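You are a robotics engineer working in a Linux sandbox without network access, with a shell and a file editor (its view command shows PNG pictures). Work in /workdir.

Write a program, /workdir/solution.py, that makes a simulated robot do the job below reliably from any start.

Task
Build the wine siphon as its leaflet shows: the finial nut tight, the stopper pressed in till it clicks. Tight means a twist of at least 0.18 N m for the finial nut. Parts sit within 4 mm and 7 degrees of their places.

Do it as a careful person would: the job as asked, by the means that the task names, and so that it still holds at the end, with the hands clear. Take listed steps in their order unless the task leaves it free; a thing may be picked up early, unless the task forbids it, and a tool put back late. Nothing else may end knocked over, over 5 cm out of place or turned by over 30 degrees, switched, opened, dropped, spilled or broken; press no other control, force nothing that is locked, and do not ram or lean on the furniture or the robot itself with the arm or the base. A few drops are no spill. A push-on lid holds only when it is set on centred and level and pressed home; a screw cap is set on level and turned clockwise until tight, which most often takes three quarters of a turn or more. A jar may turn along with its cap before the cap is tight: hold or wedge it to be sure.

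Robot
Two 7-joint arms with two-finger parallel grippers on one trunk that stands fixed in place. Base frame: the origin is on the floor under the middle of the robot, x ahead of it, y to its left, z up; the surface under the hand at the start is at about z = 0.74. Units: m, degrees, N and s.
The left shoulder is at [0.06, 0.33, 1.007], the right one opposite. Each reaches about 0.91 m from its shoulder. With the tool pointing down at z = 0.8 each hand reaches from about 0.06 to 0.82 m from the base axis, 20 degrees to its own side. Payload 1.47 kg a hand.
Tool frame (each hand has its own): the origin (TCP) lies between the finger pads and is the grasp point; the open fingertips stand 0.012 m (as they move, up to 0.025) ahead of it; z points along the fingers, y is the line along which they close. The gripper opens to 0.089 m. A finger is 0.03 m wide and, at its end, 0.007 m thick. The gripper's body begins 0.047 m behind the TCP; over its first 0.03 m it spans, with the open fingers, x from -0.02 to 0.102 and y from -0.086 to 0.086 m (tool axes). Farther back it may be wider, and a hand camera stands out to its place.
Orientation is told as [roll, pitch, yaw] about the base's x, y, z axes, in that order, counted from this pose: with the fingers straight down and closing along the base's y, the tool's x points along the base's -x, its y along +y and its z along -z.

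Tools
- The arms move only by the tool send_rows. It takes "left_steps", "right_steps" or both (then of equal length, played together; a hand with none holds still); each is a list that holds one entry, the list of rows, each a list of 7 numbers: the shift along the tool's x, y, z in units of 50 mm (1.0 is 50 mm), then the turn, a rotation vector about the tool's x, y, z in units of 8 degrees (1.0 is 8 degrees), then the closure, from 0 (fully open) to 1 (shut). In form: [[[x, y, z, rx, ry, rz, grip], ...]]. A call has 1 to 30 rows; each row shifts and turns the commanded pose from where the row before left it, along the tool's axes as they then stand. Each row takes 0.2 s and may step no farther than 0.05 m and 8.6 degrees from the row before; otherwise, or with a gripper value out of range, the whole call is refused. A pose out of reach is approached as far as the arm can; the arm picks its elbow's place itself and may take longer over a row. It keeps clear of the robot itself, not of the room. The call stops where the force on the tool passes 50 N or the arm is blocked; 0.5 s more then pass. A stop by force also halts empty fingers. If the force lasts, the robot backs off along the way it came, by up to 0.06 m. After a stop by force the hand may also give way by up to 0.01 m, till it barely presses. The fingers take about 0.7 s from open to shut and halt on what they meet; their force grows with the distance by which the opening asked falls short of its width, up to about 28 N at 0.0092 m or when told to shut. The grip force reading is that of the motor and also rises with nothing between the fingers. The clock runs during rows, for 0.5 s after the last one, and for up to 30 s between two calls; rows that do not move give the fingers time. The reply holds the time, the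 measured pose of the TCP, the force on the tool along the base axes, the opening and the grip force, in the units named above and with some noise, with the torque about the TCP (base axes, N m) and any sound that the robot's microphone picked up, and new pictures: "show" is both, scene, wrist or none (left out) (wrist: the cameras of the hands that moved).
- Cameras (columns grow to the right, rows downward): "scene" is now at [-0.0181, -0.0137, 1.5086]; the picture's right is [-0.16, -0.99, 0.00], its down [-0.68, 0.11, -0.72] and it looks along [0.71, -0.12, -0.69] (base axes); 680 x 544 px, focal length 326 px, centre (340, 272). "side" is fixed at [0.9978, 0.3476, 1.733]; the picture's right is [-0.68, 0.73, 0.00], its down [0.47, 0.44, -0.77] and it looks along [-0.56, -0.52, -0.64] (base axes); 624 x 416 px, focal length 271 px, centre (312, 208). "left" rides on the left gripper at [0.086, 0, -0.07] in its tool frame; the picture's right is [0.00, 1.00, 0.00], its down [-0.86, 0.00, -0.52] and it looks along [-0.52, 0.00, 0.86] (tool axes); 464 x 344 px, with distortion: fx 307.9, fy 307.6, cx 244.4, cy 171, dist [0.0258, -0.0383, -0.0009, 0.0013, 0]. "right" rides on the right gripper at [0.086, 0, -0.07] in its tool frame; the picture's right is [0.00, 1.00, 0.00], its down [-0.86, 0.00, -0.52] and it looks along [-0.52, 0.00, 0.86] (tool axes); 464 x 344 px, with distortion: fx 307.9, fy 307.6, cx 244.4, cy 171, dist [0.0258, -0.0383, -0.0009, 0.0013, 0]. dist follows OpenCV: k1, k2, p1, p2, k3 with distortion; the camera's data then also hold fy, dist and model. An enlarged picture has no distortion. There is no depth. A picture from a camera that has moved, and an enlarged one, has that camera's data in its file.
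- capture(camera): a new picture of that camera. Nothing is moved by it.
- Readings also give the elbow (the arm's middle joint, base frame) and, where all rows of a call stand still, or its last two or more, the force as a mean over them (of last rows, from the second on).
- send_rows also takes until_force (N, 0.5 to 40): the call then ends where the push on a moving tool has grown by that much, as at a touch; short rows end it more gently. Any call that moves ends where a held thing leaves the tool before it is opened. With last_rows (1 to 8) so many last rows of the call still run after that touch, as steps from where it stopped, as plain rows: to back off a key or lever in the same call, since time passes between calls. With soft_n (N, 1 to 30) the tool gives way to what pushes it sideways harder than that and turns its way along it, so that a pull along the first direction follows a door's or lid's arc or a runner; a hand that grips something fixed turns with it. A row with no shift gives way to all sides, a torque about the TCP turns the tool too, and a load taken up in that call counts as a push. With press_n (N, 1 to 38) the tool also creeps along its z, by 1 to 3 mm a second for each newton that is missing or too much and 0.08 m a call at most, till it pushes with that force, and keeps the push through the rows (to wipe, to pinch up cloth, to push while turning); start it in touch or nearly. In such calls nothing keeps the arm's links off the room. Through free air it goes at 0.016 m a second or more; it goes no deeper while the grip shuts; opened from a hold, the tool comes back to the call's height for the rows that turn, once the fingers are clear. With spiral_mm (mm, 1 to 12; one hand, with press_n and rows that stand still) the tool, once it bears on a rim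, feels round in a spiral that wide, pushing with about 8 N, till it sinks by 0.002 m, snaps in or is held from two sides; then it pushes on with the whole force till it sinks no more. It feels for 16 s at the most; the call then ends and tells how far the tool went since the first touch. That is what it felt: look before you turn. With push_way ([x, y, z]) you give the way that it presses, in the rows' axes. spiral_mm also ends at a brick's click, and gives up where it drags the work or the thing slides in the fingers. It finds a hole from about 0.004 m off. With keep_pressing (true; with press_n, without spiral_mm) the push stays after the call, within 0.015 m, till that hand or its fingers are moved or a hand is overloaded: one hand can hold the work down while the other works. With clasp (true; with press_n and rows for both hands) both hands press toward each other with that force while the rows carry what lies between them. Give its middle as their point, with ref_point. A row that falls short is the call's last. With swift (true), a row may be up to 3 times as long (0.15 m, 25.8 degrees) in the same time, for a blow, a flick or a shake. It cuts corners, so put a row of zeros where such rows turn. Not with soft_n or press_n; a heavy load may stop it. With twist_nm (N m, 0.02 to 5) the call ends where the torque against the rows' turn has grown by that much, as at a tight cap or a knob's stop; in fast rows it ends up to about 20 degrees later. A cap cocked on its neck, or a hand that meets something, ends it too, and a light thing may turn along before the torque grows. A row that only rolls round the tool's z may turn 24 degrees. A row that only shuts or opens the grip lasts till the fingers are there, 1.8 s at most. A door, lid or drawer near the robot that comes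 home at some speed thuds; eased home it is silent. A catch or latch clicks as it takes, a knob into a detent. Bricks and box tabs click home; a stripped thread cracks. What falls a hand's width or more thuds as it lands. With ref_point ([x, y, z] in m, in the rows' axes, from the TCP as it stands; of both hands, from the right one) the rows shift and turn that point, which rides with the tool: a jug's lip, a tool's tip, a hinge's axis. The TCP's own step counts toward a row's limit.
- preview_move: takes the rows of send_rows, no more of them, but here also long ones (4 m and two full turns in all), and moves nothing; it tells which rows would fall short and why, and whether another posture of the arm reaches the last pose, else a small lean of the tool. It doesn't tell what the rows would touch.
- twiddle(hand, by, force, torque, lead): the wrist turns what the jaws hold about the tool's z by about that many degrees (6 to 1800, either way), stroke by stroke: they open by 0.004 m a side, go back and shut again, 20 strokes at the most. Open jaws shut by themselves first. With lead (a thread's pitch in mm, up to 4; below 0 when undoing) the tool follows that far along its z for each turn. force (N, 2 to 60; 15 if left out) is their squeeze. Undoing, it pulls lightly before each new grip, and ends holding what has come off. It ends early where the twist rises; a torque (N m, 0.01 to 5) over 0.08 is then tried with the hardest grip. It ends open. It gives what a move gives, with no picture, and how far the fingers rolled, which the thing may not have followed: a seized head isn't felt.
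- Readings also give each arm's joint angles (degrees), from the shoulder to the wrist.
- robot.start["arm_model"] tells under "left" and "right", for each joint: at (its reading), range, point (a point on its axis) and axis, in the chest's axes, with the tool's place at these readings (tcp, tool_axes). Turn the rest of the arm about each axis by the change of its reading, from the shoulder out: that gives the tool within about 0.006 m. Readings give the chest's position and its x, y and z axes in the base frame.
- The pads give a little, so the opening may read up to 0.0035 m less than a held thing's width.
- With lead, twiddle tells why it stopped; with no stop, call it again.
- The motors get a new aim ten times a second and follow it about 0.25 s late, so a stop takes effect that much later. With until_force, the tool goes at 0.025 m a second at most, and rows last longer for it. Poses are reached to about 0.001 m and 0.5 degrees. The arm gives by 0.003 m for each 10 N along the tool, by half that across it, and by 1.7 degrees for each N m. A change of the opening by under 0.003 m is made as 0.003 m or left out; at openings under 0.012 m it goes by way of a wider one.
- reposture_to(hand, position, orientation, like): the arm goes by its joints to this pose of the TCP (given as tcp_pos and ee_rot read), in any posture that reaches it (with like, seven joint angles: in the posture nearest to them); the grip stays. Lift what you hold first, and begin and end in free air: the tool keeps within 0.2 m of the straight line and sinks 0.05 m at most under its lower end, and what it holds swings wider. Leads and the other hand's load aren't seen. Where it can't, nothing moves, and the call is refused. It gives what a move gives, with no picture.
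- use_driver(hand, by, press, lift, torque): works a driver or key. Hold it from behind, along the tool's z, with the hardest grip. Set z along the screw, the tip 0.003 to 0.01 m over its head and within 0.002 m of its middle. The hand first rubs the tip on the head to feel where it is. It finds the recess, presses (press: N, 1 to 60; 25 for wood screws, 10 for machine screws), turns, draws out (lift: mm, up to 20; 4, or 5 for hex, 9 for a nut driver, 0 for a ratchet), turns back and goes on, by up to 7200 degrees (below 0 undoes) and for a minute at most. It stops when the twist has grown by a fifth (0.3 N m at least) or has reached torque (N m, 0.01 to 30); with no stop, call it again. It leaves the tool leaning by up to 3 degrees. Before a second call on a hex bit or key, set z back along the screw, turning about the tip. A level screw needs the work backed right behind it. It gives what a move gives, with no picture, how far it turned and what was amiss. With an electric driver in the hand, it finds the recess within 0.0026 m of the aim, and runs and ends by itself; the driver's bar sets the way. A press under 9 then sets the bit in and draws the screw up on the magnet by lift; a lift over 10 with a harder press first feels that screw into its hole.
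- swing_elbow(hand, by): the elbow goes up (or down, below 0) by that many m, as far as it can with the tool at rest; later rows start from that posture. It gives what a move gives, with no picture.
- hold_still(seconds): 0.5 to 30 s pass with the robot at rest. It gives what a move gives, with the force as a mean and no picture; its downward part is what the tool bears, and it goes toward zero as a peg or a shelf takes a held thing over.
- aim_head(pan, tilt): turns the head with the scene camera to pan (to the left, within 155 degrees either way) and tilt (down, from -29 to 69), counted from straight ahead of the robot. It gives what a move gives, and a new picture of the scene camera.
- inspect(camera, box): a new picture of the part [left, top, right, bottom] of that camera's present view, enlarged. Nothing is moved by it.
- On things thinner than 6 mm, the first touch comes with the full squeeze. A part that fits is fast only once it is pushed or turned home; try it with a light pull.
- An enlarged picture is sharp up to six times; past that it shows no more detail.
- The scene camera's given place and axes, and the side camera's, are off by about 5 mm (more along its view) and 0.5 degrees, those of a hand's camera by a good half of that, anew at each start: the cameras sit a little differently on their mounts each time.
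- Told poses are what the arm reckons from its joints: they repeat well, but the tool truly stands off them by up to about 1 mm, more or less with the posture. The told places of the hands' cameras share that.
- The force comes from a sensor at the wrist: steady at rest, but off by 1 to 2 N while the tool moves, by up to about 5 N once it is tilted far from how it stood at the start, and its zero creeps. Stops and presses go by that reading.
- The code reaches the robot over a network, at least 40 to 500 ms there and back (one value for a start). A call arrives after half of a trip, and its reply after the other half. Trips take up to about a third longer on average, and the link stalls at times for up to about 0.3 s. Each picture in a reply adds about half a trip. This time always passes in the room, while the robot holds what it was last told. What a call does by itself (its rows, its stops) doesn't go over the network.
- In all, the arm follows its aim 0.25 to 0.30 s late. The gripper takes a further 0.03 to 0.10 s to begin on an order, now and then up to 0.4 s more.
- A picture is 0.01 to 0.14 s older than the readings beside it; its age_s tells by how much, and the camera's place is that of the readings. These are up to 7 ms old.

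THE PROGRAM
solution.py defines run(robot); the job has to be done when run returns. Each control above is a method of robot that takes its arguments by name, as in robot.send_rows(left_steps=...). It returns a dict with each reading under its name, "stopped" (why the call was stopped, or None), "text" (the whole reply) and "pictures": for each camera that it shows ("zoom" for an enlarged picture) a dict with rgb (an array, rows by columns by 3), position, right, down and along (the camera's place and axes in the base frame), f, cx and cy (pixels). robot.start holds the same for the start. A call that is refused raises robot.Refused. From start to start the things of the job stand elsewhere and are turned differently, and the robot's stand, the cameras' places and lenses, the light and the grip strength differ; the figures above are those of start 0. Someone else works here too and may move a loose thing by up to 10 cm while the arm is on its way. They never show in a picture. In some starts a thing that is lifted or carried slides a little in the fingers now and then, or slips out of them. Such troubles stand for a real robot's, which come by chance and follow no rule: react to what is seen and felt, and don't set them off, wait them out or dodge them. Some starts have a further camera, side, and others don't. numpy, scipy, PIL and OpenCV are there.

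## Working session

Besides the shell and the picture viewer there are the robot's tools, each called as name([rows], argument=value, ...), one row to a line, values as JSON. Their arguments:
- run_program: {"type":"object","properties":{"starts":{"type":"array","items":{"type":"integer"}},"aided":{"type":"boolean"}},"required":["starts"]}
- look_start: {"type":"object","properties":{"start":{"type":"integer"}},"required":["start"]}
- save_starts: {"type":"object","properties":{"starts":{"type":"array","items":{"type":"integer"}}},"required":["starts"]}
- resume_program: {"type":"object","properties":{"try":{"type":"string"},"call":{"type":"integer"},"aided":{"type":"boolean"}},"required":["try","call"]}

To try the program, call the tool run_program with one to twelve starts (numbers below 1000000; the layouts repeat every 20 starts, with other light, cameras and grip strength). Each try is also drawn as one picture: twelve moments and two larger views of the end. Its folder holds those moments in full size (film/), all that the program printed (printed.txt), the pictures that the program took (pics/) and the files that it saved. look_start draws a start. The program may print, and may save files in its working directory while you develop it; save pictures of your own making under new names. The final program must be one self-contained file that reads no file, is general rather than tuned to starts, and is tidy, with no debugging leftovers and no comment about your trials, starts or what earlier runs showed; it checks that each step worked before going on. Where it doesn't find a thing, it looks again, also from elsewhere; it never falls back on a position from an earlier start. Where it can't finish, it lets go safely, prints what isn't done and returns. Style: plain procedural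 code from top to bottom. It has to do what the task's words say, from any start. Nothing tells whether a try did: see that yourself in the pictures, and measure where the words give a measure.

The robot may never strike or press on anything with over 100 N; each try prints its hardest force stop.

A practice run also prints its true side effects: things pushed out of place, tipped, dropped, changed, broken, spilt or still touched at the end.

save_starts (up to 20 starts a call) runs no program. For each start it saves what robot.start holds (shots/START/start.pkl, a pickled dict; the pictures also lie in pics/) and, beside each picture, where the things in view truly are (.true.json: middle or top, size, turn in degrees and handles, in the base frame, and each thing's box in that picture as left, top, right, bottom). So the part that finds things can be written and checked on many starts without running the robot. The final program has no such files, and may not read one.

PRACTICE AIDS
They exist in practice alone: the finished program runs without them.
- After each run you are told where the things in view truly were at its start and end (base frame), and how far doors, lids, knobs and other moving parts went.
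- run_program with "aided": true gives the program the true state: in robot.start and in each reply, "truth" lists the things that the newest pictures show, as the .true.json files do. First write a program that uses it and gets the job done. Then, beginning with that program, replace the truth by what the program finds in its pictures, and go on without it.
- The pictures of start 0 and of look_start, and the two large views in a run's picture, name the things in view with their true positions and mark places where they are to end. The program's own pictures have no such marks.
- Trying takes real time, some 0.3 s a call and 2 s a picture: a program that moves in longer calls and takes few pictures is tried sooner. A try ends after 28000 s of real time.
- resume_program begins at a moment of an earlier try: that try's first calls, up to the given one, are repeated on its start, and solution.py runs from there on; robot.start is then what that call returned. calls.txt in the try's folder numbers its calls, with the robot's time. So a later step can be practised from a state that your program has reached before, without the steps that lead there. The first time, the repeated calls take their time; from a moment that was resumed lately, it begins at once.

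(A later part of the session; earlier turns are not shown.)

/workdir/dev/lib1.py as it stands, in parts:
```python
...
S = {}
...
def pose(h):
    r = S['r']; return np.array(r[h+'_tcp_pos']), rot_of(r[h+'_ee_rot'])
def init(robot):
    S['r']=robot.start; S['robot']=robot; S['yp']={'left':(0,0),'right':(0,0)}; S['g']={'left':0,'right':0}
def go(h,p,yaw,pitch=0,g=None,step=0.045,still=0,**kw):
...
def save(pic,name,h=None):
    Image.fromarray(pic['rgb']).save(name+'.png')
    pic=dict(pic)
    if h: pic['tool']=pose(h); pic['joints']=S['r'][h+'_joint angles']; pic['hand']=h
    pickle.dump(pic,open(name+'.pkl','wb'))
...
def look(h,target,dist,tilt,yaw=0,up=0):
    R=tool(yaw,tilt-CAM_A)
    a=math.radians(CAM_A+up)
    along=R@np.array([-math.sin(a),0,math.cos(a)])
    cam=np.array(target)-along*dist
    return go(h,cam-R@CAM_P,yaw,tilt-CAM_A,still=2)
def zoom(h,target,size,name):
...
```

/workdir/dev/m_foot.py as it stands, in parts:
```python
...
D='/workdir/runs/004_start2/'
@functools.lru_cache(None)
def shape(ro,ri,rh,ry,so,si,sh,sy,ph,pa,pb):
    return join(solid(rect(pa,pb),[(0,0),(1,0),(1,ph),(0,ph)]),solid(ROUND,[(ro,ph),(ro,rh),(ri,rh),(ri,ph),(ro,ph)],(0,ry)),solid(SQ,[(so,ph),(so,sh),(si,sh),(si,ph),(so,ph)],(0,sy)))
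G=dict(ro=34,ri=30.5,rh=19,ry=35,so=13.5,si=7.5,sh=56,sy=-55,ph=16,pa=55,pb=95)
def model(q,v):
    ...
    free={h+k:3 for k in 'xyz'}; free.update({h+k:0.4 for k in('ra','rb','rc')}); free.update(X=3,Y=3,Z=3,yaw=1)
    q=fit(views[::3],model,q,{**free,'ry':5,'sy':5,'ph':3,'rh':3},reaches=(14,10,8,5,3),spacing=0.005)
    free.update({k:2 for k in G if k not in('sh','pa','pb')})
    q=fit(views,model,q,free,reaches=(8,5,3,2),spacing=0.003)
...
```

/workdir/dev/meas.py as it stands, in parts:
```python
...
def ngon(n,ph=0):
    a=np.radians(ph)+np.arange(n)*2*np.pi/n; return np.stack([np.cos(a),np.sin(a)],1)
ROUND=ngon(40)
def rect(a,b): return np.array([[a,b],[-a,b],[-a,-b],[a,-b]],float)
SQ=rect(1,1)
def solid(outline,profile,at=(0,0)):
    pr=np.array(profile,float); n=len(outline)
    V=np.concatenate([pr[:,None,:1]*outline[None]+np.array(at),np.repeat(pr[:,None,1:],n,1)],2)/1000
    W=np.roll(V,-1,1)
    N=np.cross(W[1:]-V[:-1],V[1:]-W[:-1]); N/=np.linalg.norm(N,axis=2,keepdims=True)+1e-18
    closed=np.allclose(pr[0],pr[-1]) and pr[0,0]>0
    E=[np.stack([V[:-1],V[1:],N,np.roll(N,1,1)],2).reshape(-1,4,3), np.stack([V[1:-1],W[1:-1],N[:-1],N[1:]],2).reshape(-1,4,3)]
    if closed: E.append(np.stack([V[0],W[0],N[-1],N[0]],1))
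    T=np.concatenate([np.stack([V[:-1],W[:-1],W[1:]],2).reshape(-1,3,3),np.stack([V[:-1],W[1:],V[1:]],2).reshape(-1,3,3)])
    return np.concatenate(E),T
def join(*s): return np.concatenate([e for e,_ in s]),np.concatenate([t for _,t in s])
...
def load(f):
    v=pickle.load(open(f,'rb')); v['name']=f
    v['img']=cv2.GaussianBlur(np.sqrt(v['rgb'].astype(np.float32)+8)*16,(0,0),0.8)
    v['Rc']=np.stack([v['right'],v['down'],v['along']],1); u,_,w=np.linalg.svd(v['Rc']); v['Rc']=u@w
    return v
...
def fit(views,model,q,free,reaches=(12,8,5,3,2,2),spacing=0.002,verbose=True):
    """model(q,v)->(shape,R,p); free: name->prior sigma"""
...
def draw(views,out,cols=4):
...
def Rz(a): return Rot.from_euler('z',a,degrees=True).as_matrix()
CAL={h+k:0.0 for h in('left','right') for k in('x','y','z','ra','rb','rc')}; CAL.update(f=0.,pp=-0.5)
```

View /tmp/left.png

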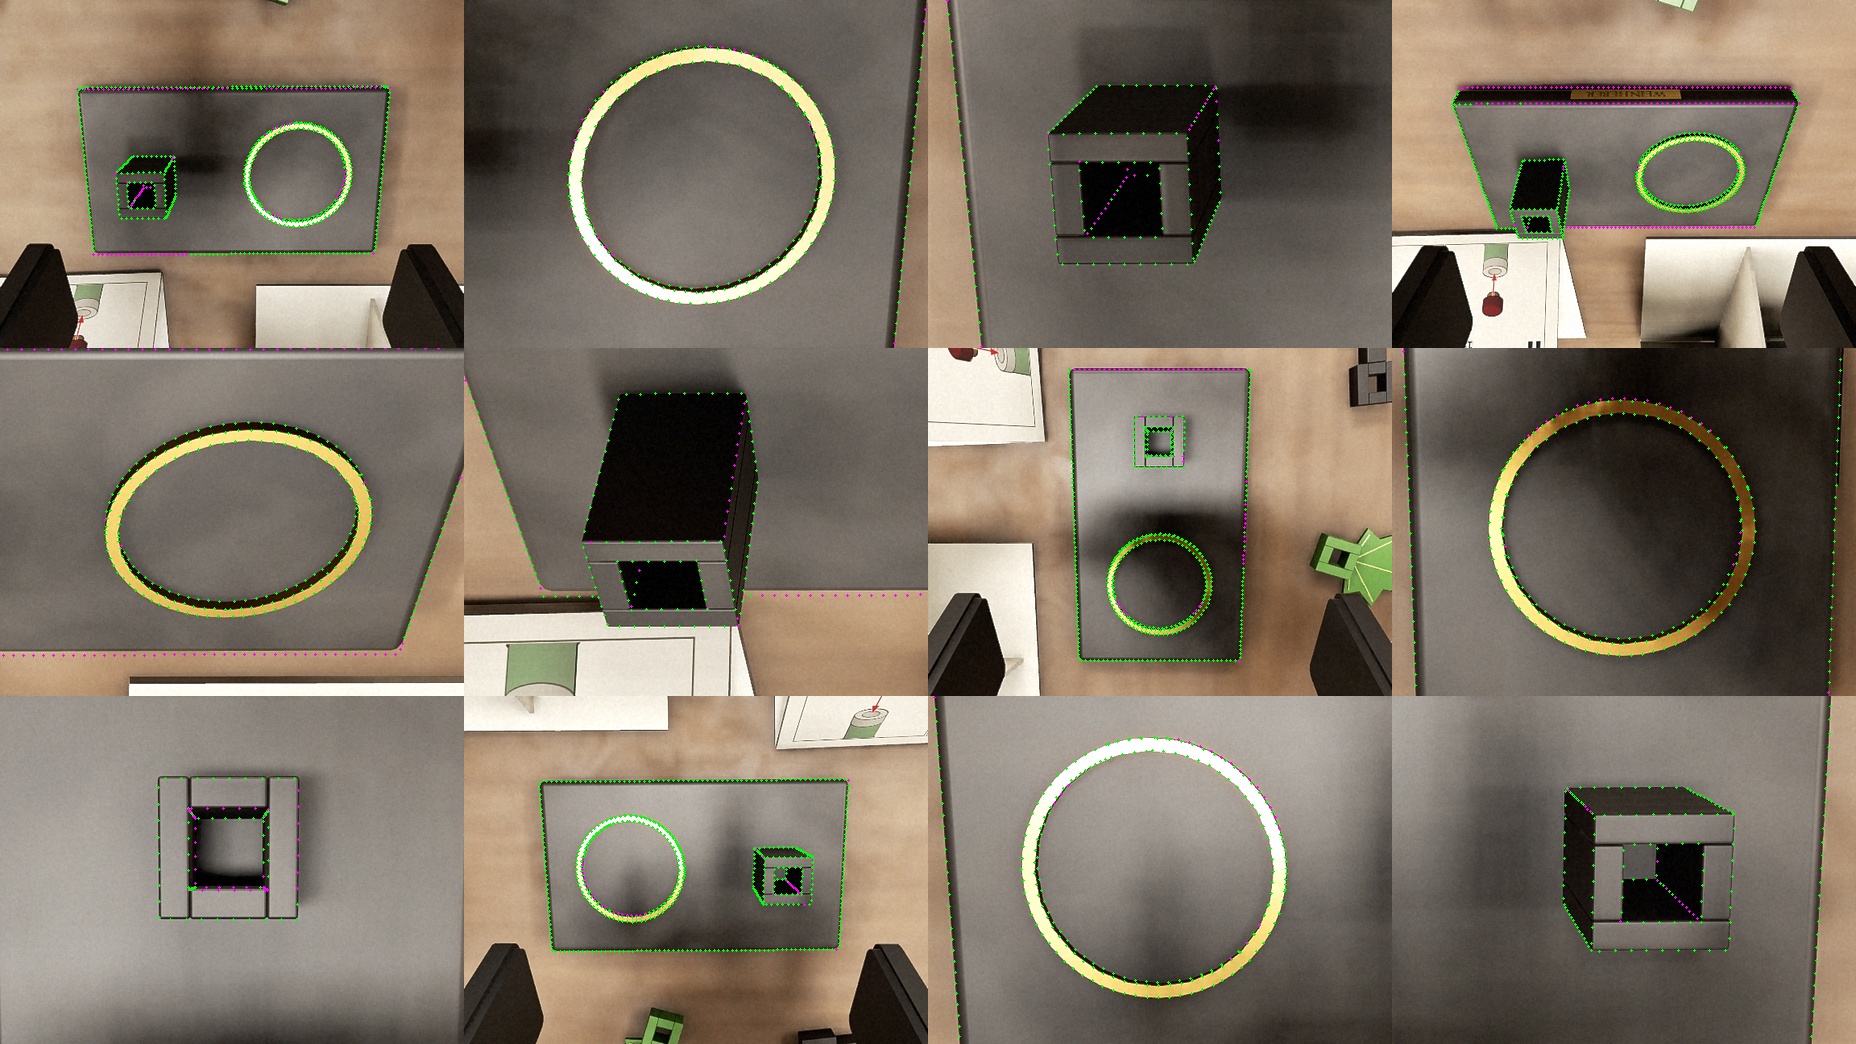

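```bash
cd /workdir; python3 - <<'EOF'
s=open('dev/m_foot.py').read()
s=s.replace("def shape(ro,ri,rh,ry,so,si,sh,sy,ph,pa,pb):\n    return join(solid(rect(pa,pb),[(0,0),(1,0),(1,ph),(0,ph)]),","""def shape(ro,ri,rh,ry,so,si,sh,sy,ph,pa,pb,bv):
    return join(plate(pa,pb,ph,bv),""")
s=s.replace("@functools.lru_cache(None)","""def plate(a,b,h,r):
    rings=[]
    for ang in (-90,-60,-30,0,0,30,60,90):
        z=(r if len(rings)<4 else h-r)+r*math.sin(math.radians(ang)); d=r*math.cos(math.radians(ang))-r
        rings.append(np.c_[rect(a+d,b+d),np.full(4,z)])
    return loft(np.array([rings[0]*[0,0,1]]+rings+[rings[-1]*[0,0,1]])/1000,False)
@functools.lru_cache(None)""")
s=s.replace("G=dict(ro=34,ri=30.5,rh=19,ry=35,so=13.5,si=7.5,sh=56,sy=-55,ph=16,pa=55,pb=95)","G=dict(ro=33.5,ri=30.3,rh=19,ry=40,so=12.8,si=7.3,sh=56,sy=-50,ph=16,pa=55,pb=95,bv=4)")
s=s.replace("'ry':5,'sy':5,","").replace("('sh','pa','pb')","('ph','ry','sy')").replace("'ph':3,","")
open('dev/m_foot.py','w').write(s)
s=open('dev/meas.py').read()
s=s.replace("""    W=np.roll(V,-1,1)
""","""    return loft(V,np.allclose(pr[0],pr[-1]) and pr[0,0]>0)
def loft(V,closed):
    W=np.roll(V,-1,1)
""").replace("    closed=np.allclose(pr[0],pr[-1]) and pr[0,0]>0\n","")
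open('dev/meas.py','w').write(s)
EOF
python3 dev/m_foot.py | sed 's/np.float64//g' | cut -c1-420
cat > dev/m_parts.py <<'EOF'
import sys; sys.path.insert(0,'/workdir/dev')
from meas import *
D='/workdir/runs/004_start2/'
cal=pickle.load(open('/workdir/dev/cal004.pkl','rb'))
allv=[]
def run(h,files,shape,G,X,Y,yaw,fixed=(),Z=0,sp=0.002,R1=np.eye(3),freeyaw=True):
    views=[load(D+f+'.pkl') for f in files]
    for k,v in enumerate(views): v['k']=k
    def model(q,v):
        e=np.array([q.get(f"{v['k']}#{a}",0) for a in 'xyz'])
        return shape(**{k:q[k] for k in G}),Rz(q['yaw'])@R1,(np.array([q['X'],q['Y'],q['Z']])+e)/1000
    q={**{k:cal[h][k] for k in CAL},**G,'X':X,'Y':Y,'Z':cal[h]['Z']+Z,'yaw':yaw}
    free=dict(X=3,Y=3,Z=1)
    if freeyaw: free['yaw']=2
    print('--',files[0])
    q=fit(views,model,q,free,reaches=(14,10,8),spacing=sp,verbose=False)
    free.update({k:2 for k in G if k not in fixed})
    for k in range(len(views)):
        for a in 'xyz': q[f'{k}#{a}']=0.; free[f'{k}#{a}']=0.3
    q=fit(views,model,q,free,reaches=(10,8,5,3,2,2),spacing=sp)
    allv.extend(views)
tube=lambda o,ro,ri,z0,z1,at=(0,0): solid(o,[(ro,z0),(ro,z1),(ri,z1),(ri,z0),(ro,z0)],at)
def arm(ro,ri,L,ho,hi,h,bw,b0,b1,rh):
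    return join(tube(SQ,ho,hi,0,h),tube(ROUND,ro,ri,0,rh,(-L,0)),solid(rect((L-ro-ho)/2,bw),[(0,b0),(1,b0),(1,b1),(0,b1)],(-(L-ro+ho)/2,0)))
run('right',[f'arm_{k}' for k in range(4)],arm,dict(ro=33,ri=26,L=90,ho=11.7,hi=5.3,h=12,bw=6,b0=0.01,b1=12,rh=12),403+55.5*math.cos(math.radians(96)),-231+55.5*math.sin(math.radians(96)),96.)
def leaf(ho,hi,h,t,x0,x1,y1,x2,y2,x3,y3,x4,y4,x5,y5,x6):
    half=[(x1,y1),(x2,y2),(x3,y3),(x4,y4),(x5,y5)]
    o=np.array([(x6,0)]+half[::-1]+[(x0,0)]+[(x,-y) for x,y in half])-[30,0]
    return join(tube(SQ,ho,hi,0,h),solid(o,[(0,0),(1,0),(1,t),(0,t)],(30,0)))
run('right',[f'leaf_{k}' for k in range(4)],leaf,dict(ho=11.7,hi=5.3,h=12,t=4,x0=11,x1=15,y1=23,x2=25,y2=20,x3=37,y3=27,x4=39,y4=13,x5=50,y5=12,x6=62),389-25*math.cos(math.radians(163)),-59-25*math.sin(math.radians(163)),163.)
run('right',[f'ring_{k}' for k in range(4)],lambda ro,ri,rs,z1,h: solid(ROUND,[(rs,0),(rs,z1),(ro,z1),(ro,h),(ri,h),(ri,0),(rs,0)]),dict(ro=30,ri=21,rs=25,z1=8,h=18),454,-498,0.,freeyaw=False)
run('right',[f'nut_{k}' for k in (0,2,3)],lambda rn,z1,z2,z3,rh,rt,h: join(solid(ROUND,[(0,0),(rn,0),(rn,z1),(0,z1)]),solid(ngon(12,0),[(0,z1),(rn,z1),(rh,z2),(rh,z3),(rt,h),(0,h)])),dict(rn=9,z1=12,z2=15,z3=26,rh=13.5,rt=2.5,h=35),508,-378+17.5,-90.,Z=13,sp=0.001,R1=Rot.from_euler('y',90,degrees=True).as_matrix()@Rz(15))
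draw(allv,'/tmp/a.png'); allv.clear()
run('left',[f'dish_{k}' for k in range(3)],lambda ro,ri,t,h: solid(ROUND,[(0,0),(ro,0),(ro,h),(ri,h),(ri,t),(0,t)]),dict(ro=29,ri=26,t=2.5,h=14),354,126,0.,freeyaw=False)
run('left',[f'cup_{k}' for k in range(3)],lambda r0,ro,ri,h: solid(ROUND,[(0,0),(r0,0),(ro,h),(ri,h),(16,4),(0,4)]),dict(r0=19,ro=23,ri=20.5,h=48),424,245,0.,freeyaw=False)
run('left',['ptop_0','ptop_1','ptop_2'],lambda a,z1,b,z2,c,z3,r,z4,rt,h: join(solid(SQ,[(0,0),(a,0),(a,z1),(b,z1),(b,z2),(c,z3),(0,z3)]),solid(ROUND,[(0,z3),(r,z3),(r,z4),(rt,h),(0,h)])),dict(a=7,z1=100,b=5,z2=120,c=3,z3=124,r=2.7,z4=134,rt=2,h=135),510,129,-95.,Z=5,sp=0.001)
run('left',[f'stopper_{k}' for k in range(3)],lambda r,z1,b,h: solid(ROUND,[(0,z1),(r,z1),(r,h-b),(r-0.134*b,h-b/2),(r-b/2,h-0.134*b),(r-b,h),(0,h)]),dict(r=13,z1=9,b=3,h=25),514,176,0.,Z=5,sp=0.001,freeyaw=False)
run('left',[f'tube_{k}' for k in range(3)],lambda r,z1,ro,ri,h: solid(ROUND,[(0,30),(r,30),(r,z1),(ro,z1),(ro,h),(ri,h),(ri,h-20),(0,h-20)]),dict(r=10,z1=70,ro=15,ri=7.5,h=82),517,223,0.,Z=5,sp=0.001,freeyaw=False)
draw(allv,'/tmp/b.png'); allv.clear()
EOF
python3 dev/m_parts.py
```

```text
rightx=-0.72(0.50) righty=0.03(0.42) rightz=-3.56(0.21) rightra=0.20(0.09) rightrb=0.28(0.11) rightrc=-0.30(0.21) X=529.68(0.04) Y=-90.64(0.05) Z=739.43(0.18) yaw=0.07(0.22) rh=18.26(0.21)
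median res 0.5679027605339036
rightx=-1.34(0.21) righty=-0.48(0.19) rightz=-1.75(0.14) rightra=0.07(0.04) rightrb=0.43(0.04) rightrc=-0.50(0.09) X=529.71(0.01) Y=-90.57(0.02) Z=741.00(0.09) yaw=0.34(0.10) ro=33.57(0.03) ri=30.21(0.03) rh=16.12(0.09) so=12.74(0.02) si=7.37(0.04) sh=53.08(0.12) pa=54.75(0.08) pb=94.51(0.11) bv=6.48(0.30)
median res 0.4864794605332815
rightx=-1.11(0.19) righty=-0.77(0.21) rightz=-2.82(0.33) rightra=0.04(0.04) rightrb=0.38(0.04) rightrc=-0.53(0.08) X=529.74(0.10) Y=-90.68(0.10) Z=741.20(0.33) yaw=0.31(0.08) ro=33.63(0.02) ri=30.28(0.02) rh=16.12(0.07) so=12.80(0.02) si=7.31(0.03) sh=53.20(0.10) pa=55.22(0.03) pb=95.31(0.05) bv=8.45(0.06) pp=-0.41(0.05)
median res 0.2574705293448146
0 [(-0.32), (0.2), (-0.35)] [64.4, 35.6, -53.1, 89.3, 31.1, 86.2, -174.4]
1 [(0.56), (-0.4), (0.5)] [100.2, -9.2, -65.6, 137.4, -26.4, 37.6, -126.0]
2 [(0.02), (-0.47), (-0.21)] [78.4, 19.8, -64.7, 115.8, 45.9, 58.9, -99.9]
3 [(-0.12), (0.43), (-0.31)] [82.1, 46.8, -61.6, 87.0, 28.5, 75.6, -71.4]
4 [(0.21), (0.18), (0.71)] [113.5, 47.5, -91.5, 125.9, 55.8, 46.6, -7.0]
5 [(-0.01), (0.37), (-0.12)] [90.1, 69.4, -91.4, 90.7, 48.2, 90.8, 88.8]
6 [(0.06), (-0.3), (0.15)] [88.7, 54.1, -91.9, 114.6, 64.4, 80.7, 65.5]
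7 [(0.27), (0.08), (0.85)] [125.5, 55.5, -94.5, 136.3, 67.2, 37.9, -9.6]
8 [(0.07), (-0.64), (-0.44)] [76.1, 20.9, -69.6, 119.3, 58.7, 64.1, -114.4]
9 [(-0.75), (0.54), (-0.77)] [37.1, 56.1, -39.1, 48.7, 37.1, 113.8, -170.7]
leftx=0.28(0.49) lefty=0.45(0.43) leftz=-0.05(0.24) leftra=-0.01(0.09) leftrb=0.01(0.11) leftrc=0.03(0.23) X=529.92(0.04) Y=-88.83(0.05) Z=739.75(0.22) yaw=0.01(0.24) rh=19.00(0.24)
median res 0.2588422354996152
leftx=-0.06(0.19) lefty=0.25(0.21) leftz=0.71(0.13) leftra=-0.05(0.05) leftrb=0.09(0.04) leftrc=-0.25(0.11) X=529.92(0.02) Y=-88.84(0.02) Z=741.60(0.13) yaw=0.29(0.11) ro=33.58(0.03) ri=30.31(0.03) rh=16.52(0.13) so=12.84(0.02) si=7.40(0.03) sh=53.47(0.16) pa=55.01(0.10) pb=94.98(0.14) bv=7.14(0.41)
median res 0.3015351655299382
leftx=-0.05(0.21) lefty=0.38(0.24) leftz=-0.03(0.49) leftra=-0.05(0.04) leftrb=0.10(0.04) leftrc=-0.35(0.10) X=529.95(0.12) Y=-88.84(0.11) Z=742.61(0.49) yaw=0.40(0.10) ro=33.59(0.02) ri=30.28(0.02) rh=16.10(0.10) so=12.84(0.02) si=7.42(0.03) sh=53.05(0.13) pa=55.12(0.04) pb=95.15(0.06) bv=8.11(0.09) pp=-0.36(0.06)
median res 0.17805803678219523
0 [(-0.05), (0.3), (-0.15)] [47.1, 49.4, -17.9, 52.9, 22.3, 93.0, -148.1]
1 [(0.23), (-0.3), (-0.47)] [78.6, 20.3, -30.7, 109.7, -0.5, 44.1, -129.4]
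2 [(0.06), (-0.0), (0.01)] [64.6, 27.6, -34.0, 97.7, 41.9, 52.9, -78.9]
3 [(-0.0), (0.01), (0.1)] [99.7, 42.8, -66.0, 100.4, 33.1, 46.8, 25.5]
4 [(-0.09), (-0.04), (0.06)] [60.6, 70.7, -63.2, 26.1, 40.1, 109.0, 123.6]
5 [(-0.07), (-0.01), (0.22)] [113.6, 44.8, -72.7, 112.5, 32.1, 33.8, 31.0]
6 [(-0.16), (0.01), (0.1)] [55.6, 21.6, -26.5, 106.9, 51.6, 47.9, -92.3]
7 [(0.09), (0.03), (0.13)] [31.2, 70.1, -13.3, 18.7, 38.3, 109.6, -122.0]
-- arm_0
X=396.00(0.17) Y=-176.84(0.17) Z=737.95(0.29) yaw=96.37(0.06) ro=33.09(0.06) ri=26.06(0.06) L=90.29(0.14) ho=11.88(0.06) hi=5.45(0.10) h=11.36(0.18) bw=5.37(0.08) b0=-0.26(0.26) b1=10.87(0.22) rh=11.62(0.14)
median res 0.2395736190154409
-- leaf_0
X=411.97(0.18) Y=-67.40(0.18) Z=737.20(0.28) yaw=163.56(0.08) ho=11.75(0.05) hi=5.80(0.06) h=11.58(0.16) t=2.57(0.13) x0=10.51(0.25) x1=16.20(0.16) y1=23.65(0.19) x2=26.03(0.27) y2=18.77(0.15) x3=37.90(0.17) y3=26.67(0.18) x4=40.80(0.18) y4=12.89(0.22) x5=50.85(0.30) y5=11.69(0.21) x6=61.66(0.21)
median res 0.34491032796893295
-- ring_0
X=455.32(0.17) Y=-497.41(0.17) Z=741.22(0.30) ro=30.20(0.05) ri=21.11(0.04) rs=23.60(0.18) z1=7.77(0.17) h=17.87(0.15)
median res 0.287888042791297
-- nut_0
X=509.18(0.20) Y=-360.95(0.24) Z=754.08(0.38) yaw=-90.29(0.32) rn=9.14(0.09) z1=11.37(0.42) z2=14.18(0.24) z3=24.90(0.17) rh=13.47(0.06) rt=4.09(0.23) h=34.35(0.16)
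median res 0.4406317624504258
-- dish_0
X=353.96(0.26) Y=126.22(0.18) Z=739.63(0.40) ro=29.05(0.06) ri=25.83(0.06) t=3.95(0.17) h=13.92(0.13)
median res 0.1341268986526499
-- cup_0
X=423.91(0.26) Y=245.74(0.18) Z=741.03(0.43) r0=18.91(0.11) ro=23.07(0.05) ri=19.94(0.07) h=46.34(0.23)
median res 0.2598924816062887
-- ptop_0
X=509.37(0.27) Y=129.32(0.18) Z=745.72(0.69) yaw=-94.23(0.20) a=7.00(0.03) z1=100.76(0.69) b=5.00(0.02) z2=119.95(0.71) c=2.97(0.07) z3=123.46(0.69) r=2.98(0.04) z4=132.62(0.71) rt=2.00(0.06) h=134.06(0.69)
median res 0.14687405093736855
-- stopper_0
X=513.08(0.27) Y=177.32(0.18) Z=744.40(0.83) r=12.92(0.04) z1=9.05(0.86) b=2.71(0.52) h=24.90(0.89)
median res 0.1820818104438474
-- tube_0
X=516.97(0.27) Y=223.99(0.18) Z=744.81(0.47) r=10.44(0.08) z1=69.62(0.33) ro=16.05(0.04) ri=8.36(0.05) h=81.55(0.32)
median res 0.1517147292829911
```

View /tmp/a.png

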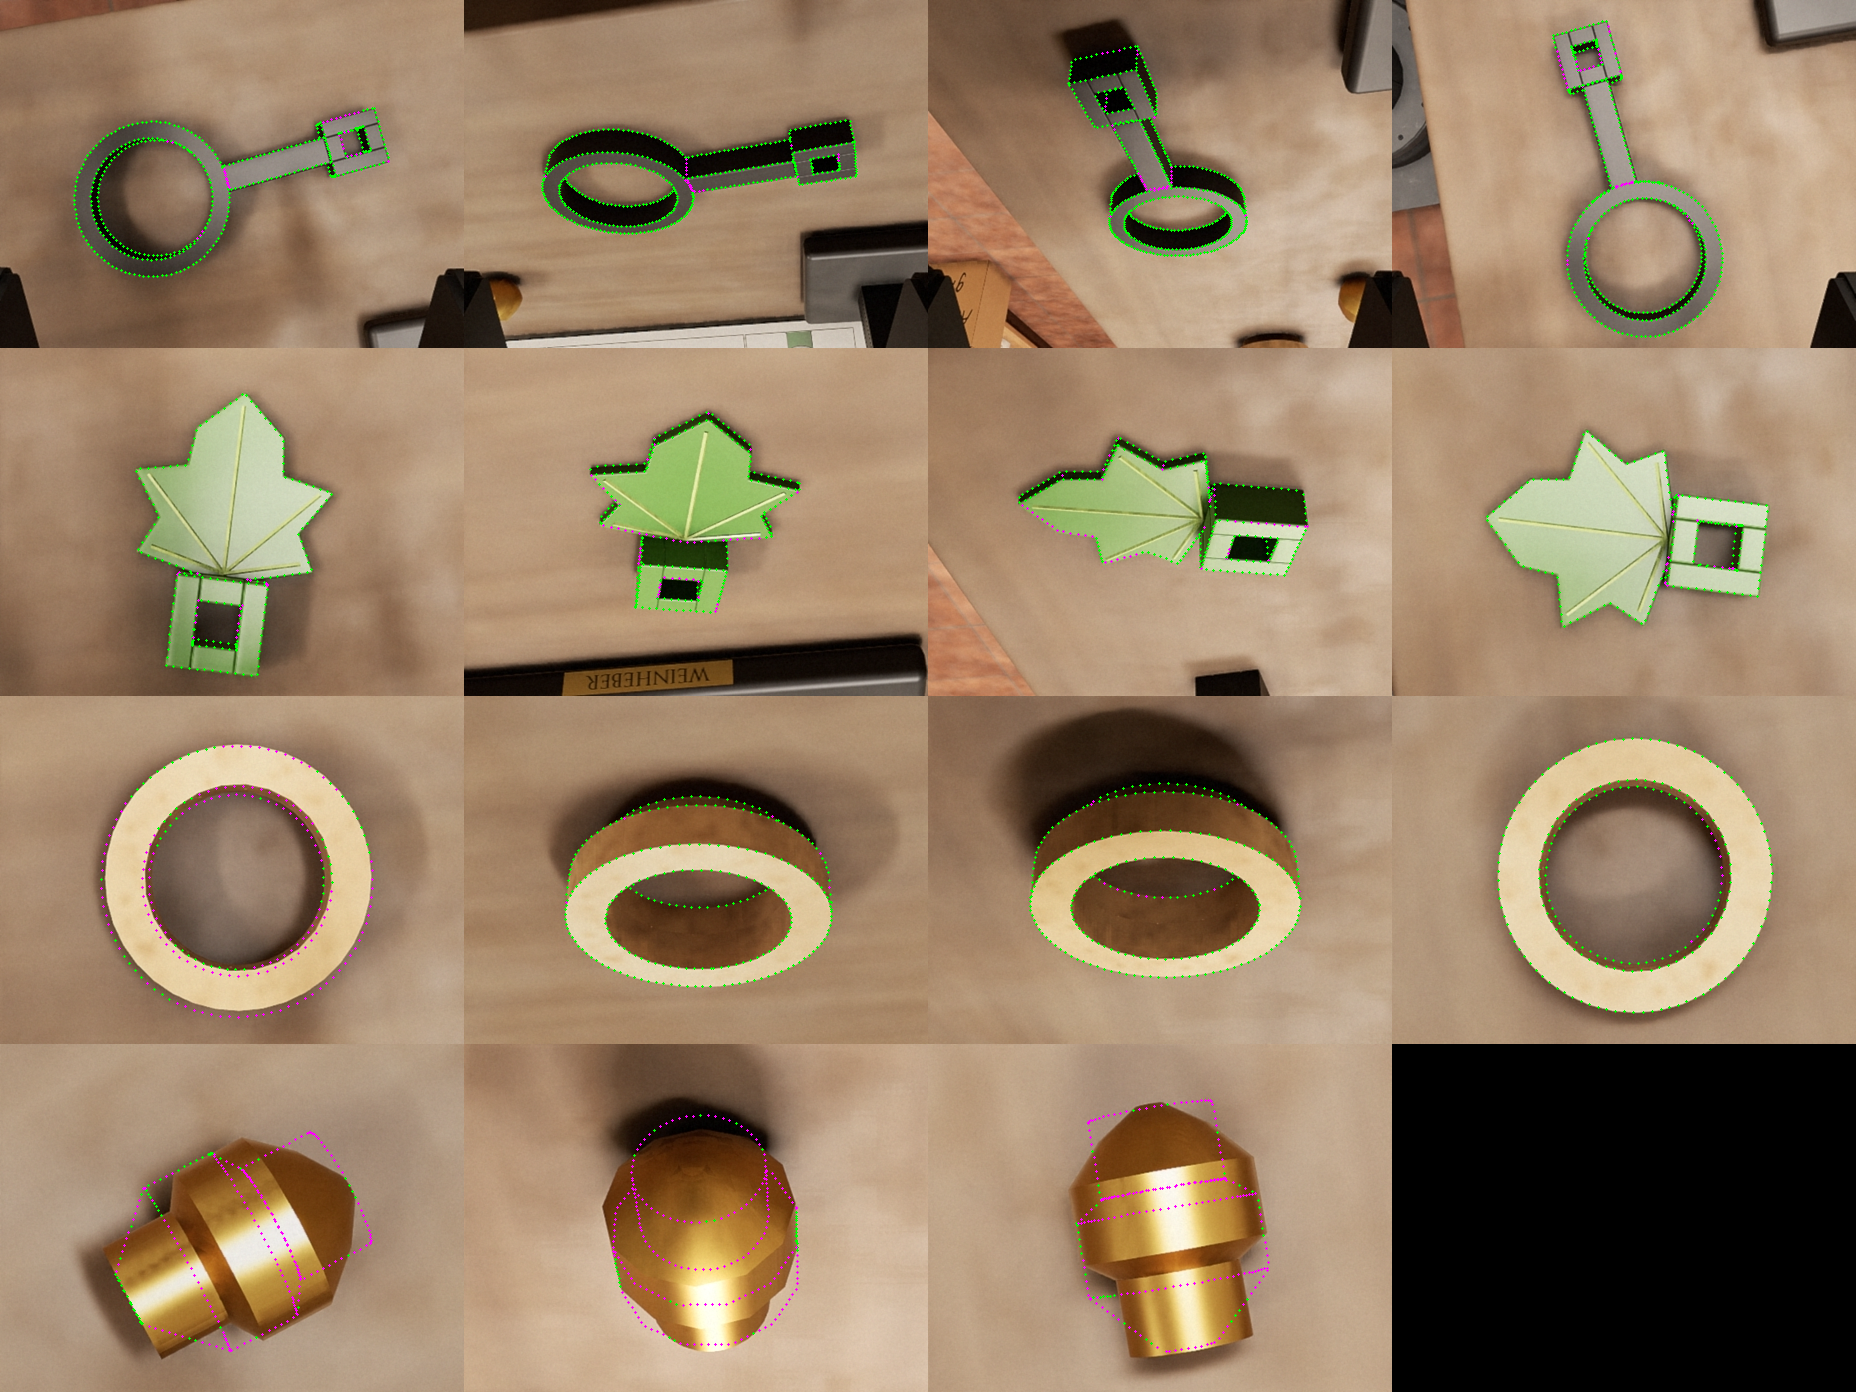

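```bash
cd /workdir; cat > dev/m_foot2.py <<'EOF'
import sys; sys.path.insert(0,'/workdir/dev')
from meas import *
import functools
D='/workdir/runs/004_start2/'
def plate(a,b,h,r,z0):
    rings=[]
    for ang in (-90,-60,-30,0,0,30,60,90):
        z=(z0+r if len(rings)<4 else h-r)+r*math.sin(math.radians(ang)); d=r*math.cos(math.radians(ang))-r
        rings.append(np.c_[rect(a+d,b+d),np.full(4,z)])
    return loft(np.array([rings[0]*[0,0,1]]+rings+[rings[-1]*[0,0,1]])/1000,False)
@functools.lru_cache(None)
def shape(ro,ri,rh,ry,so,si,sh,sy,ph,pa,pb,bv,z0,ph2,withplate):
    s=[solid(ROUND,[(ro,ph),(ro,rh),(ri,rh),(ri,ph),(ro,ph)],(0,ry)),solid(SQ,[(so,ph),(so,sh),(si,sh),(si,ph),(so,ph)],(0,sy))]
    if withplate: s.append(plate(pa,pb,ph2,bv,z0))
    return join(*s)
G=dict(ro=33.6,ri=30.3,rh=19,ry=40,so=12.8,si=7.4,sh=56,sy=-50,ph=16,pa=55,pb=95,bv=3,z0=0,ph2=16)
def model(q,v):
    k=v['k']; e=np.array([q.get(f'{k}#{a}',0) for a in 'xyz'])
    return shape(*[q[k] for k in G],WP),Rz(q['yaw']),(np.array([q['X'],q['Y'],q['Z']])+e)/1000
out={}
for h,pre,n in(('right','',10),('left','L',8)):
    views=[]
    for k in range(n):
        for s in('foot','ring','sock'):
            v=load(D+f'{pre}{s}{k}.pkl'); v['k']=k; views.append(v)
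    q={**CAL,**G,'X':530.,'Y':-90.,'Z':740.,'yaw':0.}; WP=False
    free={h+k:3 for k in 'xyz'}; free.update({h+k:0.4 for k in('ra','rb','rc')}); free.update(X=3,Y=3,Z=3,yaw=1)
    q=fit(views[::3],model,q,free,reaches=(14,10,8,5,3),spacing=0.003,verbose=False)
    for k in range(n):
        for a in 'xyz': q[f'{k}#{a}']=0.; free[f'{k}#{a}']=0.4
    free.update({k:2 for k in('ro','ri','rh','so','si','ph')})
    q=fit(views,model,q,free,reaches=(8,5,3,2),spacing=0.002)
    WP=True
    q=fit(views,model,q,dict(pa=1,pb=1,bv=2,z0=2,ph2=2),reaches=(5,3,2),spacing=0.003)
    q=fit(views,model,q,dict(bv=2,z0=2,ph2=2,**free),reaches=(3,2),spacing=0.003)
    draw(views[:12],f'/tmp/{h}.png'); out[h]=q
pickle.dump(out,open('/workdir/dev/cal004.pkl','wb'))
EOF
python3 dev/m_foot2.py; sed -i 's/508,-378+17.5,-90./508,-378-17.5,90./' dev/m_parts.py; python3 dev/m_parts.py
```

```text
rightx=-1.05(0.25) righty=-0.46(0.26) rightz=-2.97(0.42) rightra=0.11(0.04) rightrb=0.35(0.05) rightrc=-0.52(0.10) X=529.77(0.13) Y=-90.67(0.13) Z=738.61(0.44) yaw=0.32(0.10) ro=33.64(0.02) ri=30.28(0.02) rh=18.84(0.09) so=12.83(0.02) si=7.32(0.02) ph=18.76(0.09)
median res 0.21411398128906647
pa=54.79(0.10) pb=94.69(0.12) bv=2.82(0.71) z0=2.03(0.43) ph2=15.46(0.31)
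median res 0.2282139967120619
bv=2.90(0.33) z0=2.53(0.39) ph2=15.67(0.26) rightx=-0.31(0.23) righty=-0.58(0.26) rightz=-2.85(0.43) rightra=0.08(0.04) rightrb=0.19(0.04) rightrc=-0.23(0.08) X=529.76(0.13) Y=-90.71(0.13) Z=738.47(0.44) yaw=-0.00(0.08) ro=33.62(0.02) ri=30.27(0.02) rh=19.00(0.09) so=12.83(0.02) si=7.33(0.03) ph=18.93(0.10)
median res 0.20911184380933323
leftx=0.05(0.31) lefty=0.90(0.29) leftz=-0.17(0.63) leftra=0.07(0.05) leftrb=0.07(0.06) leftrc=-0.51(0.15) X=529.98(0.15) Y=-88.83(0.15) Z=739.76(0.64) yaw=0.59(0.16) ro=33.59(0.02) ri=30.28(0.02) rh=18.97(0.14) so=12.83(0.02) si=7.41(0.02) ph=18.90(0.14)
median res 0.19182940552677252
pa=54.70(0.11) pb=94.66(0.15) bv=2.18(0.95) z0=-1.84(0.61) ph2=15.18(0.45)
median res 0.1980612225738756
bv=2.18(0.42) z0=-1.98(0.45) ph2=15.20(0.35) leftx=0.02(0.25) lefty=0.69(0.27) leftz=-0.14(0.63) leftra=0.02(0.05) leftrb=0.07(0.04) leftrc=-0.36(0.10) X=529.96(0.15) Y=-88.83(0.15) Z=739.75(0.64) yaw=0.42(0.10) ro=33.60(0.02) ri=30.29(0.02) rh=18.96(0.13) so=12.83(0.02) si=7.42(0.03) ph=18.92(0.15)
median res 0.1824809314297227
-- arm_0
X=396.47(0.17) Y=-176.77(0.17) Z=738.00(0.28) yaw=96.01(0.06) ro=33.10(0.06) ri=26.05(0.06) L=90.32(0.14) ho=11.90(0.06) hi=5.47(0.10) h=11.42(0.17) bw=5.34(0.08) b0=-0.22(0.26) b1=10.91(0.22) rh=11.59(0.13)
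median res 0.22041478995446692
-- leaf_0
X=412.02(0.18) Y=-67.50(0.18) Z=737.27(0.28) yaw=163.26(0.08) ho=11.76(0.05) hi=5.80(0.06) h=11.52(0.15) t=2.55(0.13) x0=10.55(0.25) x1=16.20(0.16) y1=23.67(0.18) x2=26.04(0.27) y2=18.78(0.16) x3=37.91(0.17) y3=26.67(0.18) x4=40.82(0.18) y4=12.94(0.22) x5=50.93(0.27) y5=11.66(0.19) x6=61.69(0.20)
median res 0.33144891711340363
-- ring_0
X=455.40(0.17) Y=-497.42(0.17) Z=741.23(0.30) ro=30.19(0.05) ri=21.12(0.04) rs=23.56(0.19) z1=7.81(0.17) h=17.91(0.15)
median res 0.31736902243801585
-- nut_0
X=509.37(0.18) Y=-395.30(0.22) Z=753.85(0.36) yaw=90.12(0.14) rn=9.04(0.06) z1=11.22(0.06) z2=14.14(0.06) z3=25.37(0.07) rh=13.57(0.04) rt=3.01(0.12) h=35.33(0.12)
median res 0.3426236091575665
-- dish_0
X=354.01(0.26) Y=126.24(0.18) Z=739.66(0.40) ro=29.06(0.06) ri=25.84(0.06) t=3.93(0.17) h=13.93(0.14)
median res 0.13884509875461032
-- cup_0
X=423.96(0.26) Y=245.76(0.18) Z=741.06(0.43) r0=18.94(0.11) ro=23.07(0.05) ri=19.93(0.07) h=46.38(0.24)
median res 0.24982112483415003
-- ptop_0
X=509.43(0.27) Y=129.33(0.18) Z=745.29(0.69) yaw=-94.24(0.20) a=7.00(0.03) z1=101.11(0.69) b=5.01(0.02) z2=120.37(0.71) c=3.00(0.06) z3=123.87(0.69) r=2.98(0.04) z4=133.07(0.72) rt=2.00(0.06) h=134.45(0.69)
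median res 0.14207786001424139
-- stopper_0
X=513.06(0.27) Y=177.29(0.18) Z=744.38(0.83) r=12.92(0.04) z1=9.06(0.86) b=2.70(0.52) h=24.89(0.89)
median res 0.17831840380912453
-- tube_0
X=517.01(0.27) Y=224.01(0.18) Z=744.79(0.46) r=10.44(0.08) z1=69.64(0.32) ro=16.05(0.04) ri=8.36(0.05) h=81.58(0.30)
median res 0.14857490480417235
```

View /tmp/b.png

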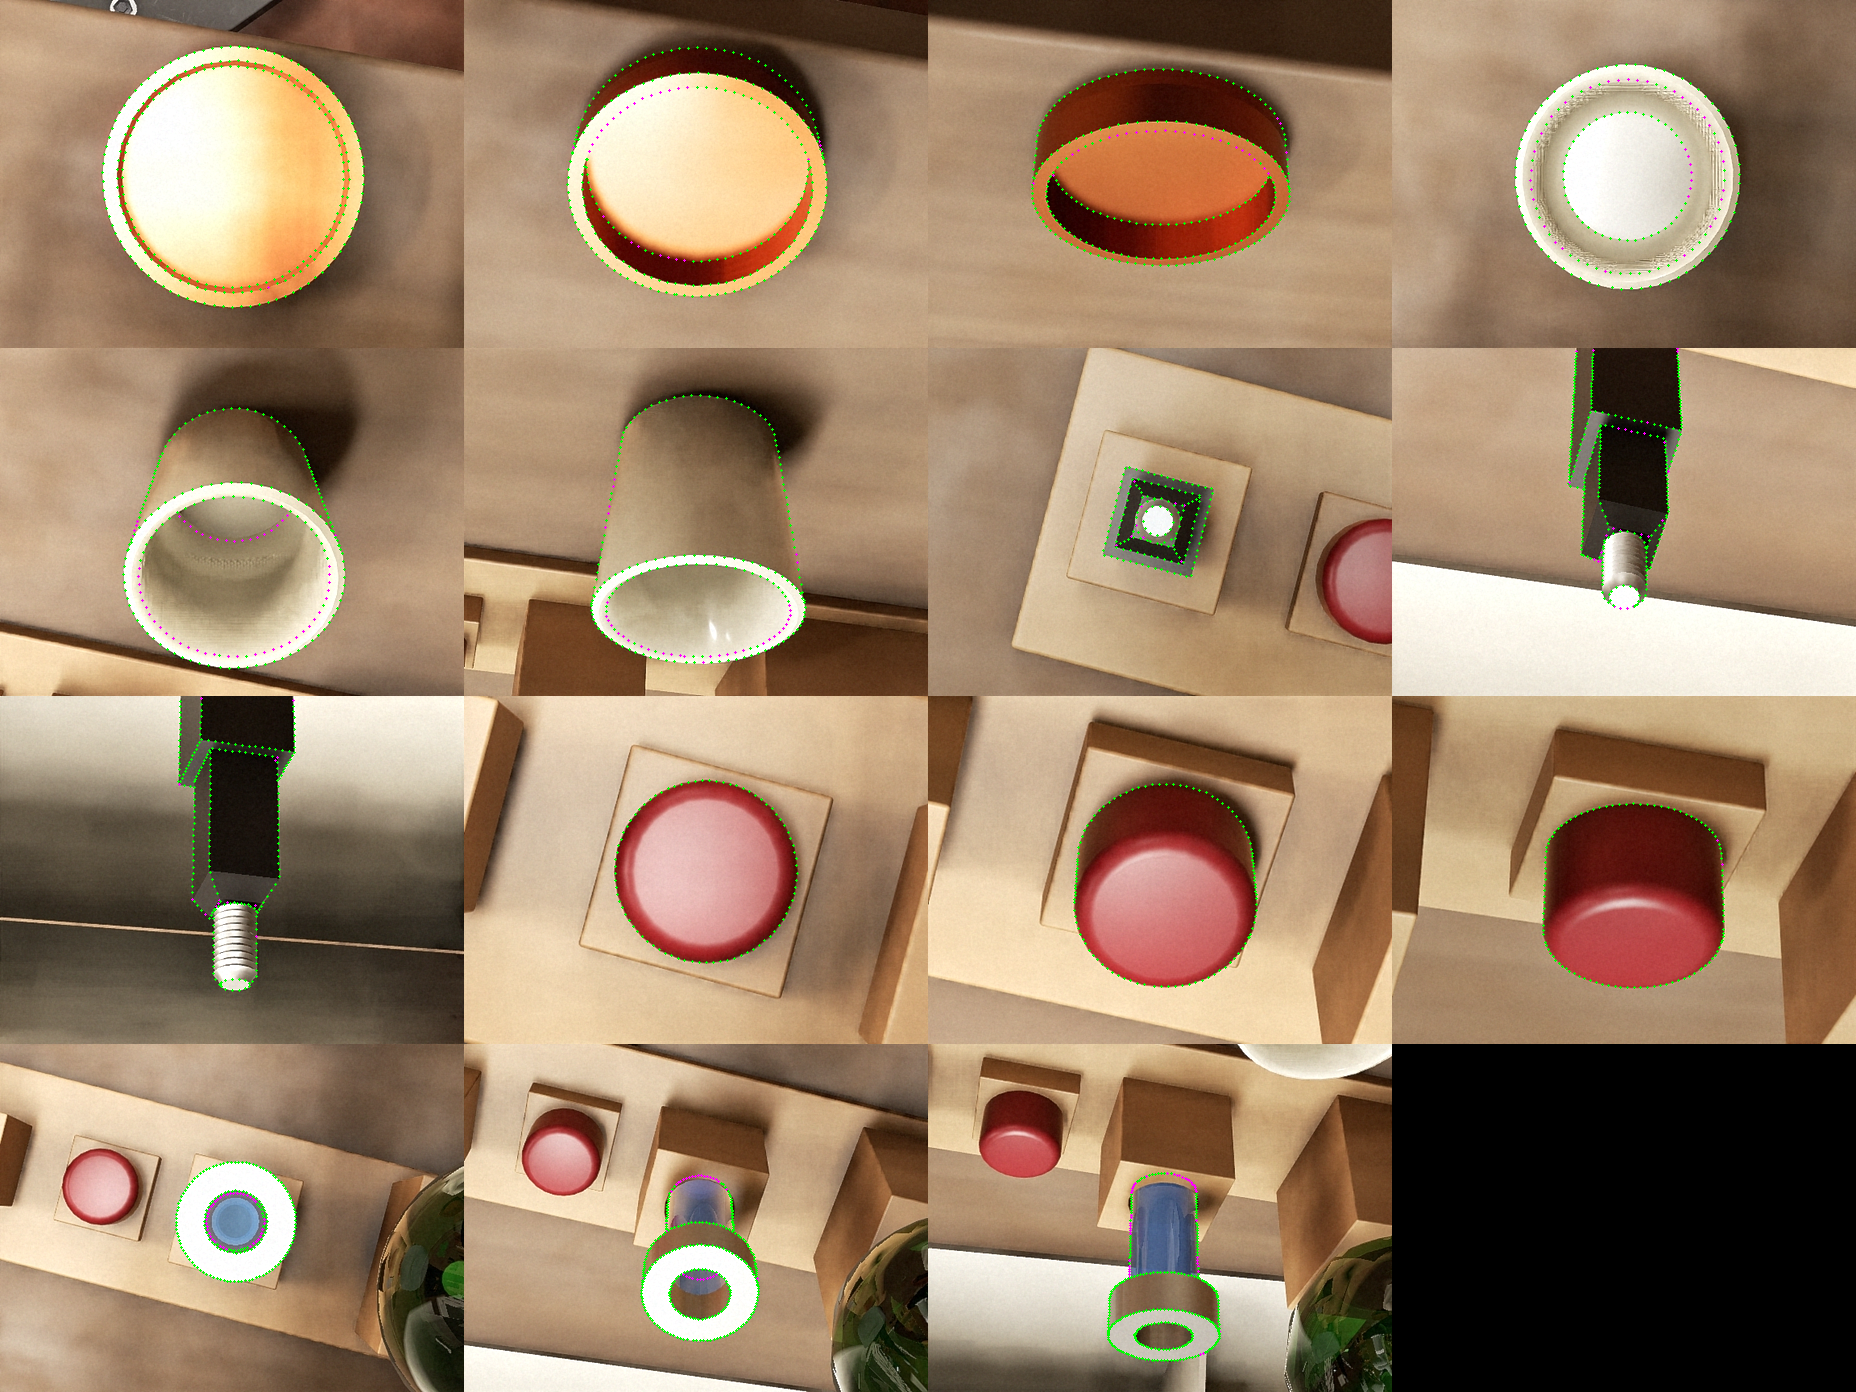

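```bash
cd /workdir; cat dev/lib1.py > solution.py; cat >> solution.py <<'EOF'
def st(tag,h):
    r=S['r']; print(tag,r[h+'_tcp_pos'],r[h+'_ee_rot'],'F',r[h+'_wrist_force'],'T',r[h+'_torque'],'gap',r[h+'_finger_gap'],r[h+'_gripper_force'],r['stopped'],[k for k in r if k not in robot0.start])
def run(robot):
    global robot0; robot0=robot
    init(robot)
    T={t['name']:np.array(t['centre']) for t in robot.start['truth']}
    h='right'
    go(h,[0.40,-0.38,0.9],0)
    for g in (0,0.15,0.3,0.5,0.7,0.85,1):
        go(h,[0.40,-0.38,0.775],0,g=g,still=5); st('above',h)
        go(h,[0.40,-0.38,0.745],0,step=0.002,until_force=3); st('touch %.2f'%g,h)
        S['r']=robot.hold_still(seconds=0.5); st('  rest',h)
    print(S['r']['text'])
    go(h,[0.30,-0.3,0.95],0,g=0)
    spot=np.array([0.40,0.10,0.97])
    look('right',spot,0.30,88,90-45)
    h='left'
    for n,z,g0 in [('square iron post',0.85,0.6),('siphon flask',0.895,0.3),('ice tube',0.828,0.4),('tube stopper',0.78,0.5)]:
        p=T[n]; yaw=-5
        go(h,[p[0],p[1],0.99],yaw,g=g0)
        go(h,[p[0],p[1],z],yaw,still=2); st(n,h)
        go(h,[p[0],p[1],z],yaw,g=1,still=6); st(' shut',h)
        go(h,[p[0],p[1],z+0.06],yaw,step=0.01,still=3); st(' up',h)
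        S['r']=robot.hold_still(seconds=1); st('  rest',h)
        go(h,[p[0],p[1],1.04],yaw)
        go(h,spot+[0,0,0.07],yaw,still=2)
        r=robot.capture(camera='left'); save(r['pictures']['left'],n.split()[-1]+'_hand','left')
        bot={'square iron post':0.745,'siphon flask':0.746}.get(n,0.745)
        L=z-bot
        zoom('right',spot+[0,0,0.07-L/2],max(0.2,L),n.split()[-1]+'_side')
        zoom('right',spot+[0,0,0.07-L+0.015],0.06,n.split()[-1]+'_tip')
        if 'flask' in n: zoom('right',spot+[0,0,0.07-0.085],0.1,'flask_mid'); zoom('right',spot+[0,0,0.07-0.025],0.07,'flask_top')
        go(h,[p[0],p[1],1.04],yaw)
        go(h,[p[0],p[1],z+0.06],yaw,still=2)
        go(h,[p[0],p[1],z-0.002],yaw,step=0.004,until_force=5); st(' back',h)
        q,_=pose(h); go(h,q,yaw,g=g0,still=5)
        go(h,[p[0],p[1],0.99],yaw)
    for yaw,g in((45,0),(135,0),(135,1),(45,1)):
        go(h,spot+[0,0,-0.06],yaw,g=g,still=6); r=robot.inspect(camera='right',box=[0,0,464,344]); save(r['pictures']['zoom'],f'grip_{yaw}_{g}','right'); print(r['text']); pickle.dump(pose('left'),open(f'grip_{yaw}_{g}.pose','wb'))
        r=robot.inspect(camera='left',box=[0,0,464,344]); save(r['pictures']['zoom'],f'own_{yaw}_{g}','left')
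EOF
```

```text
(no output)
```

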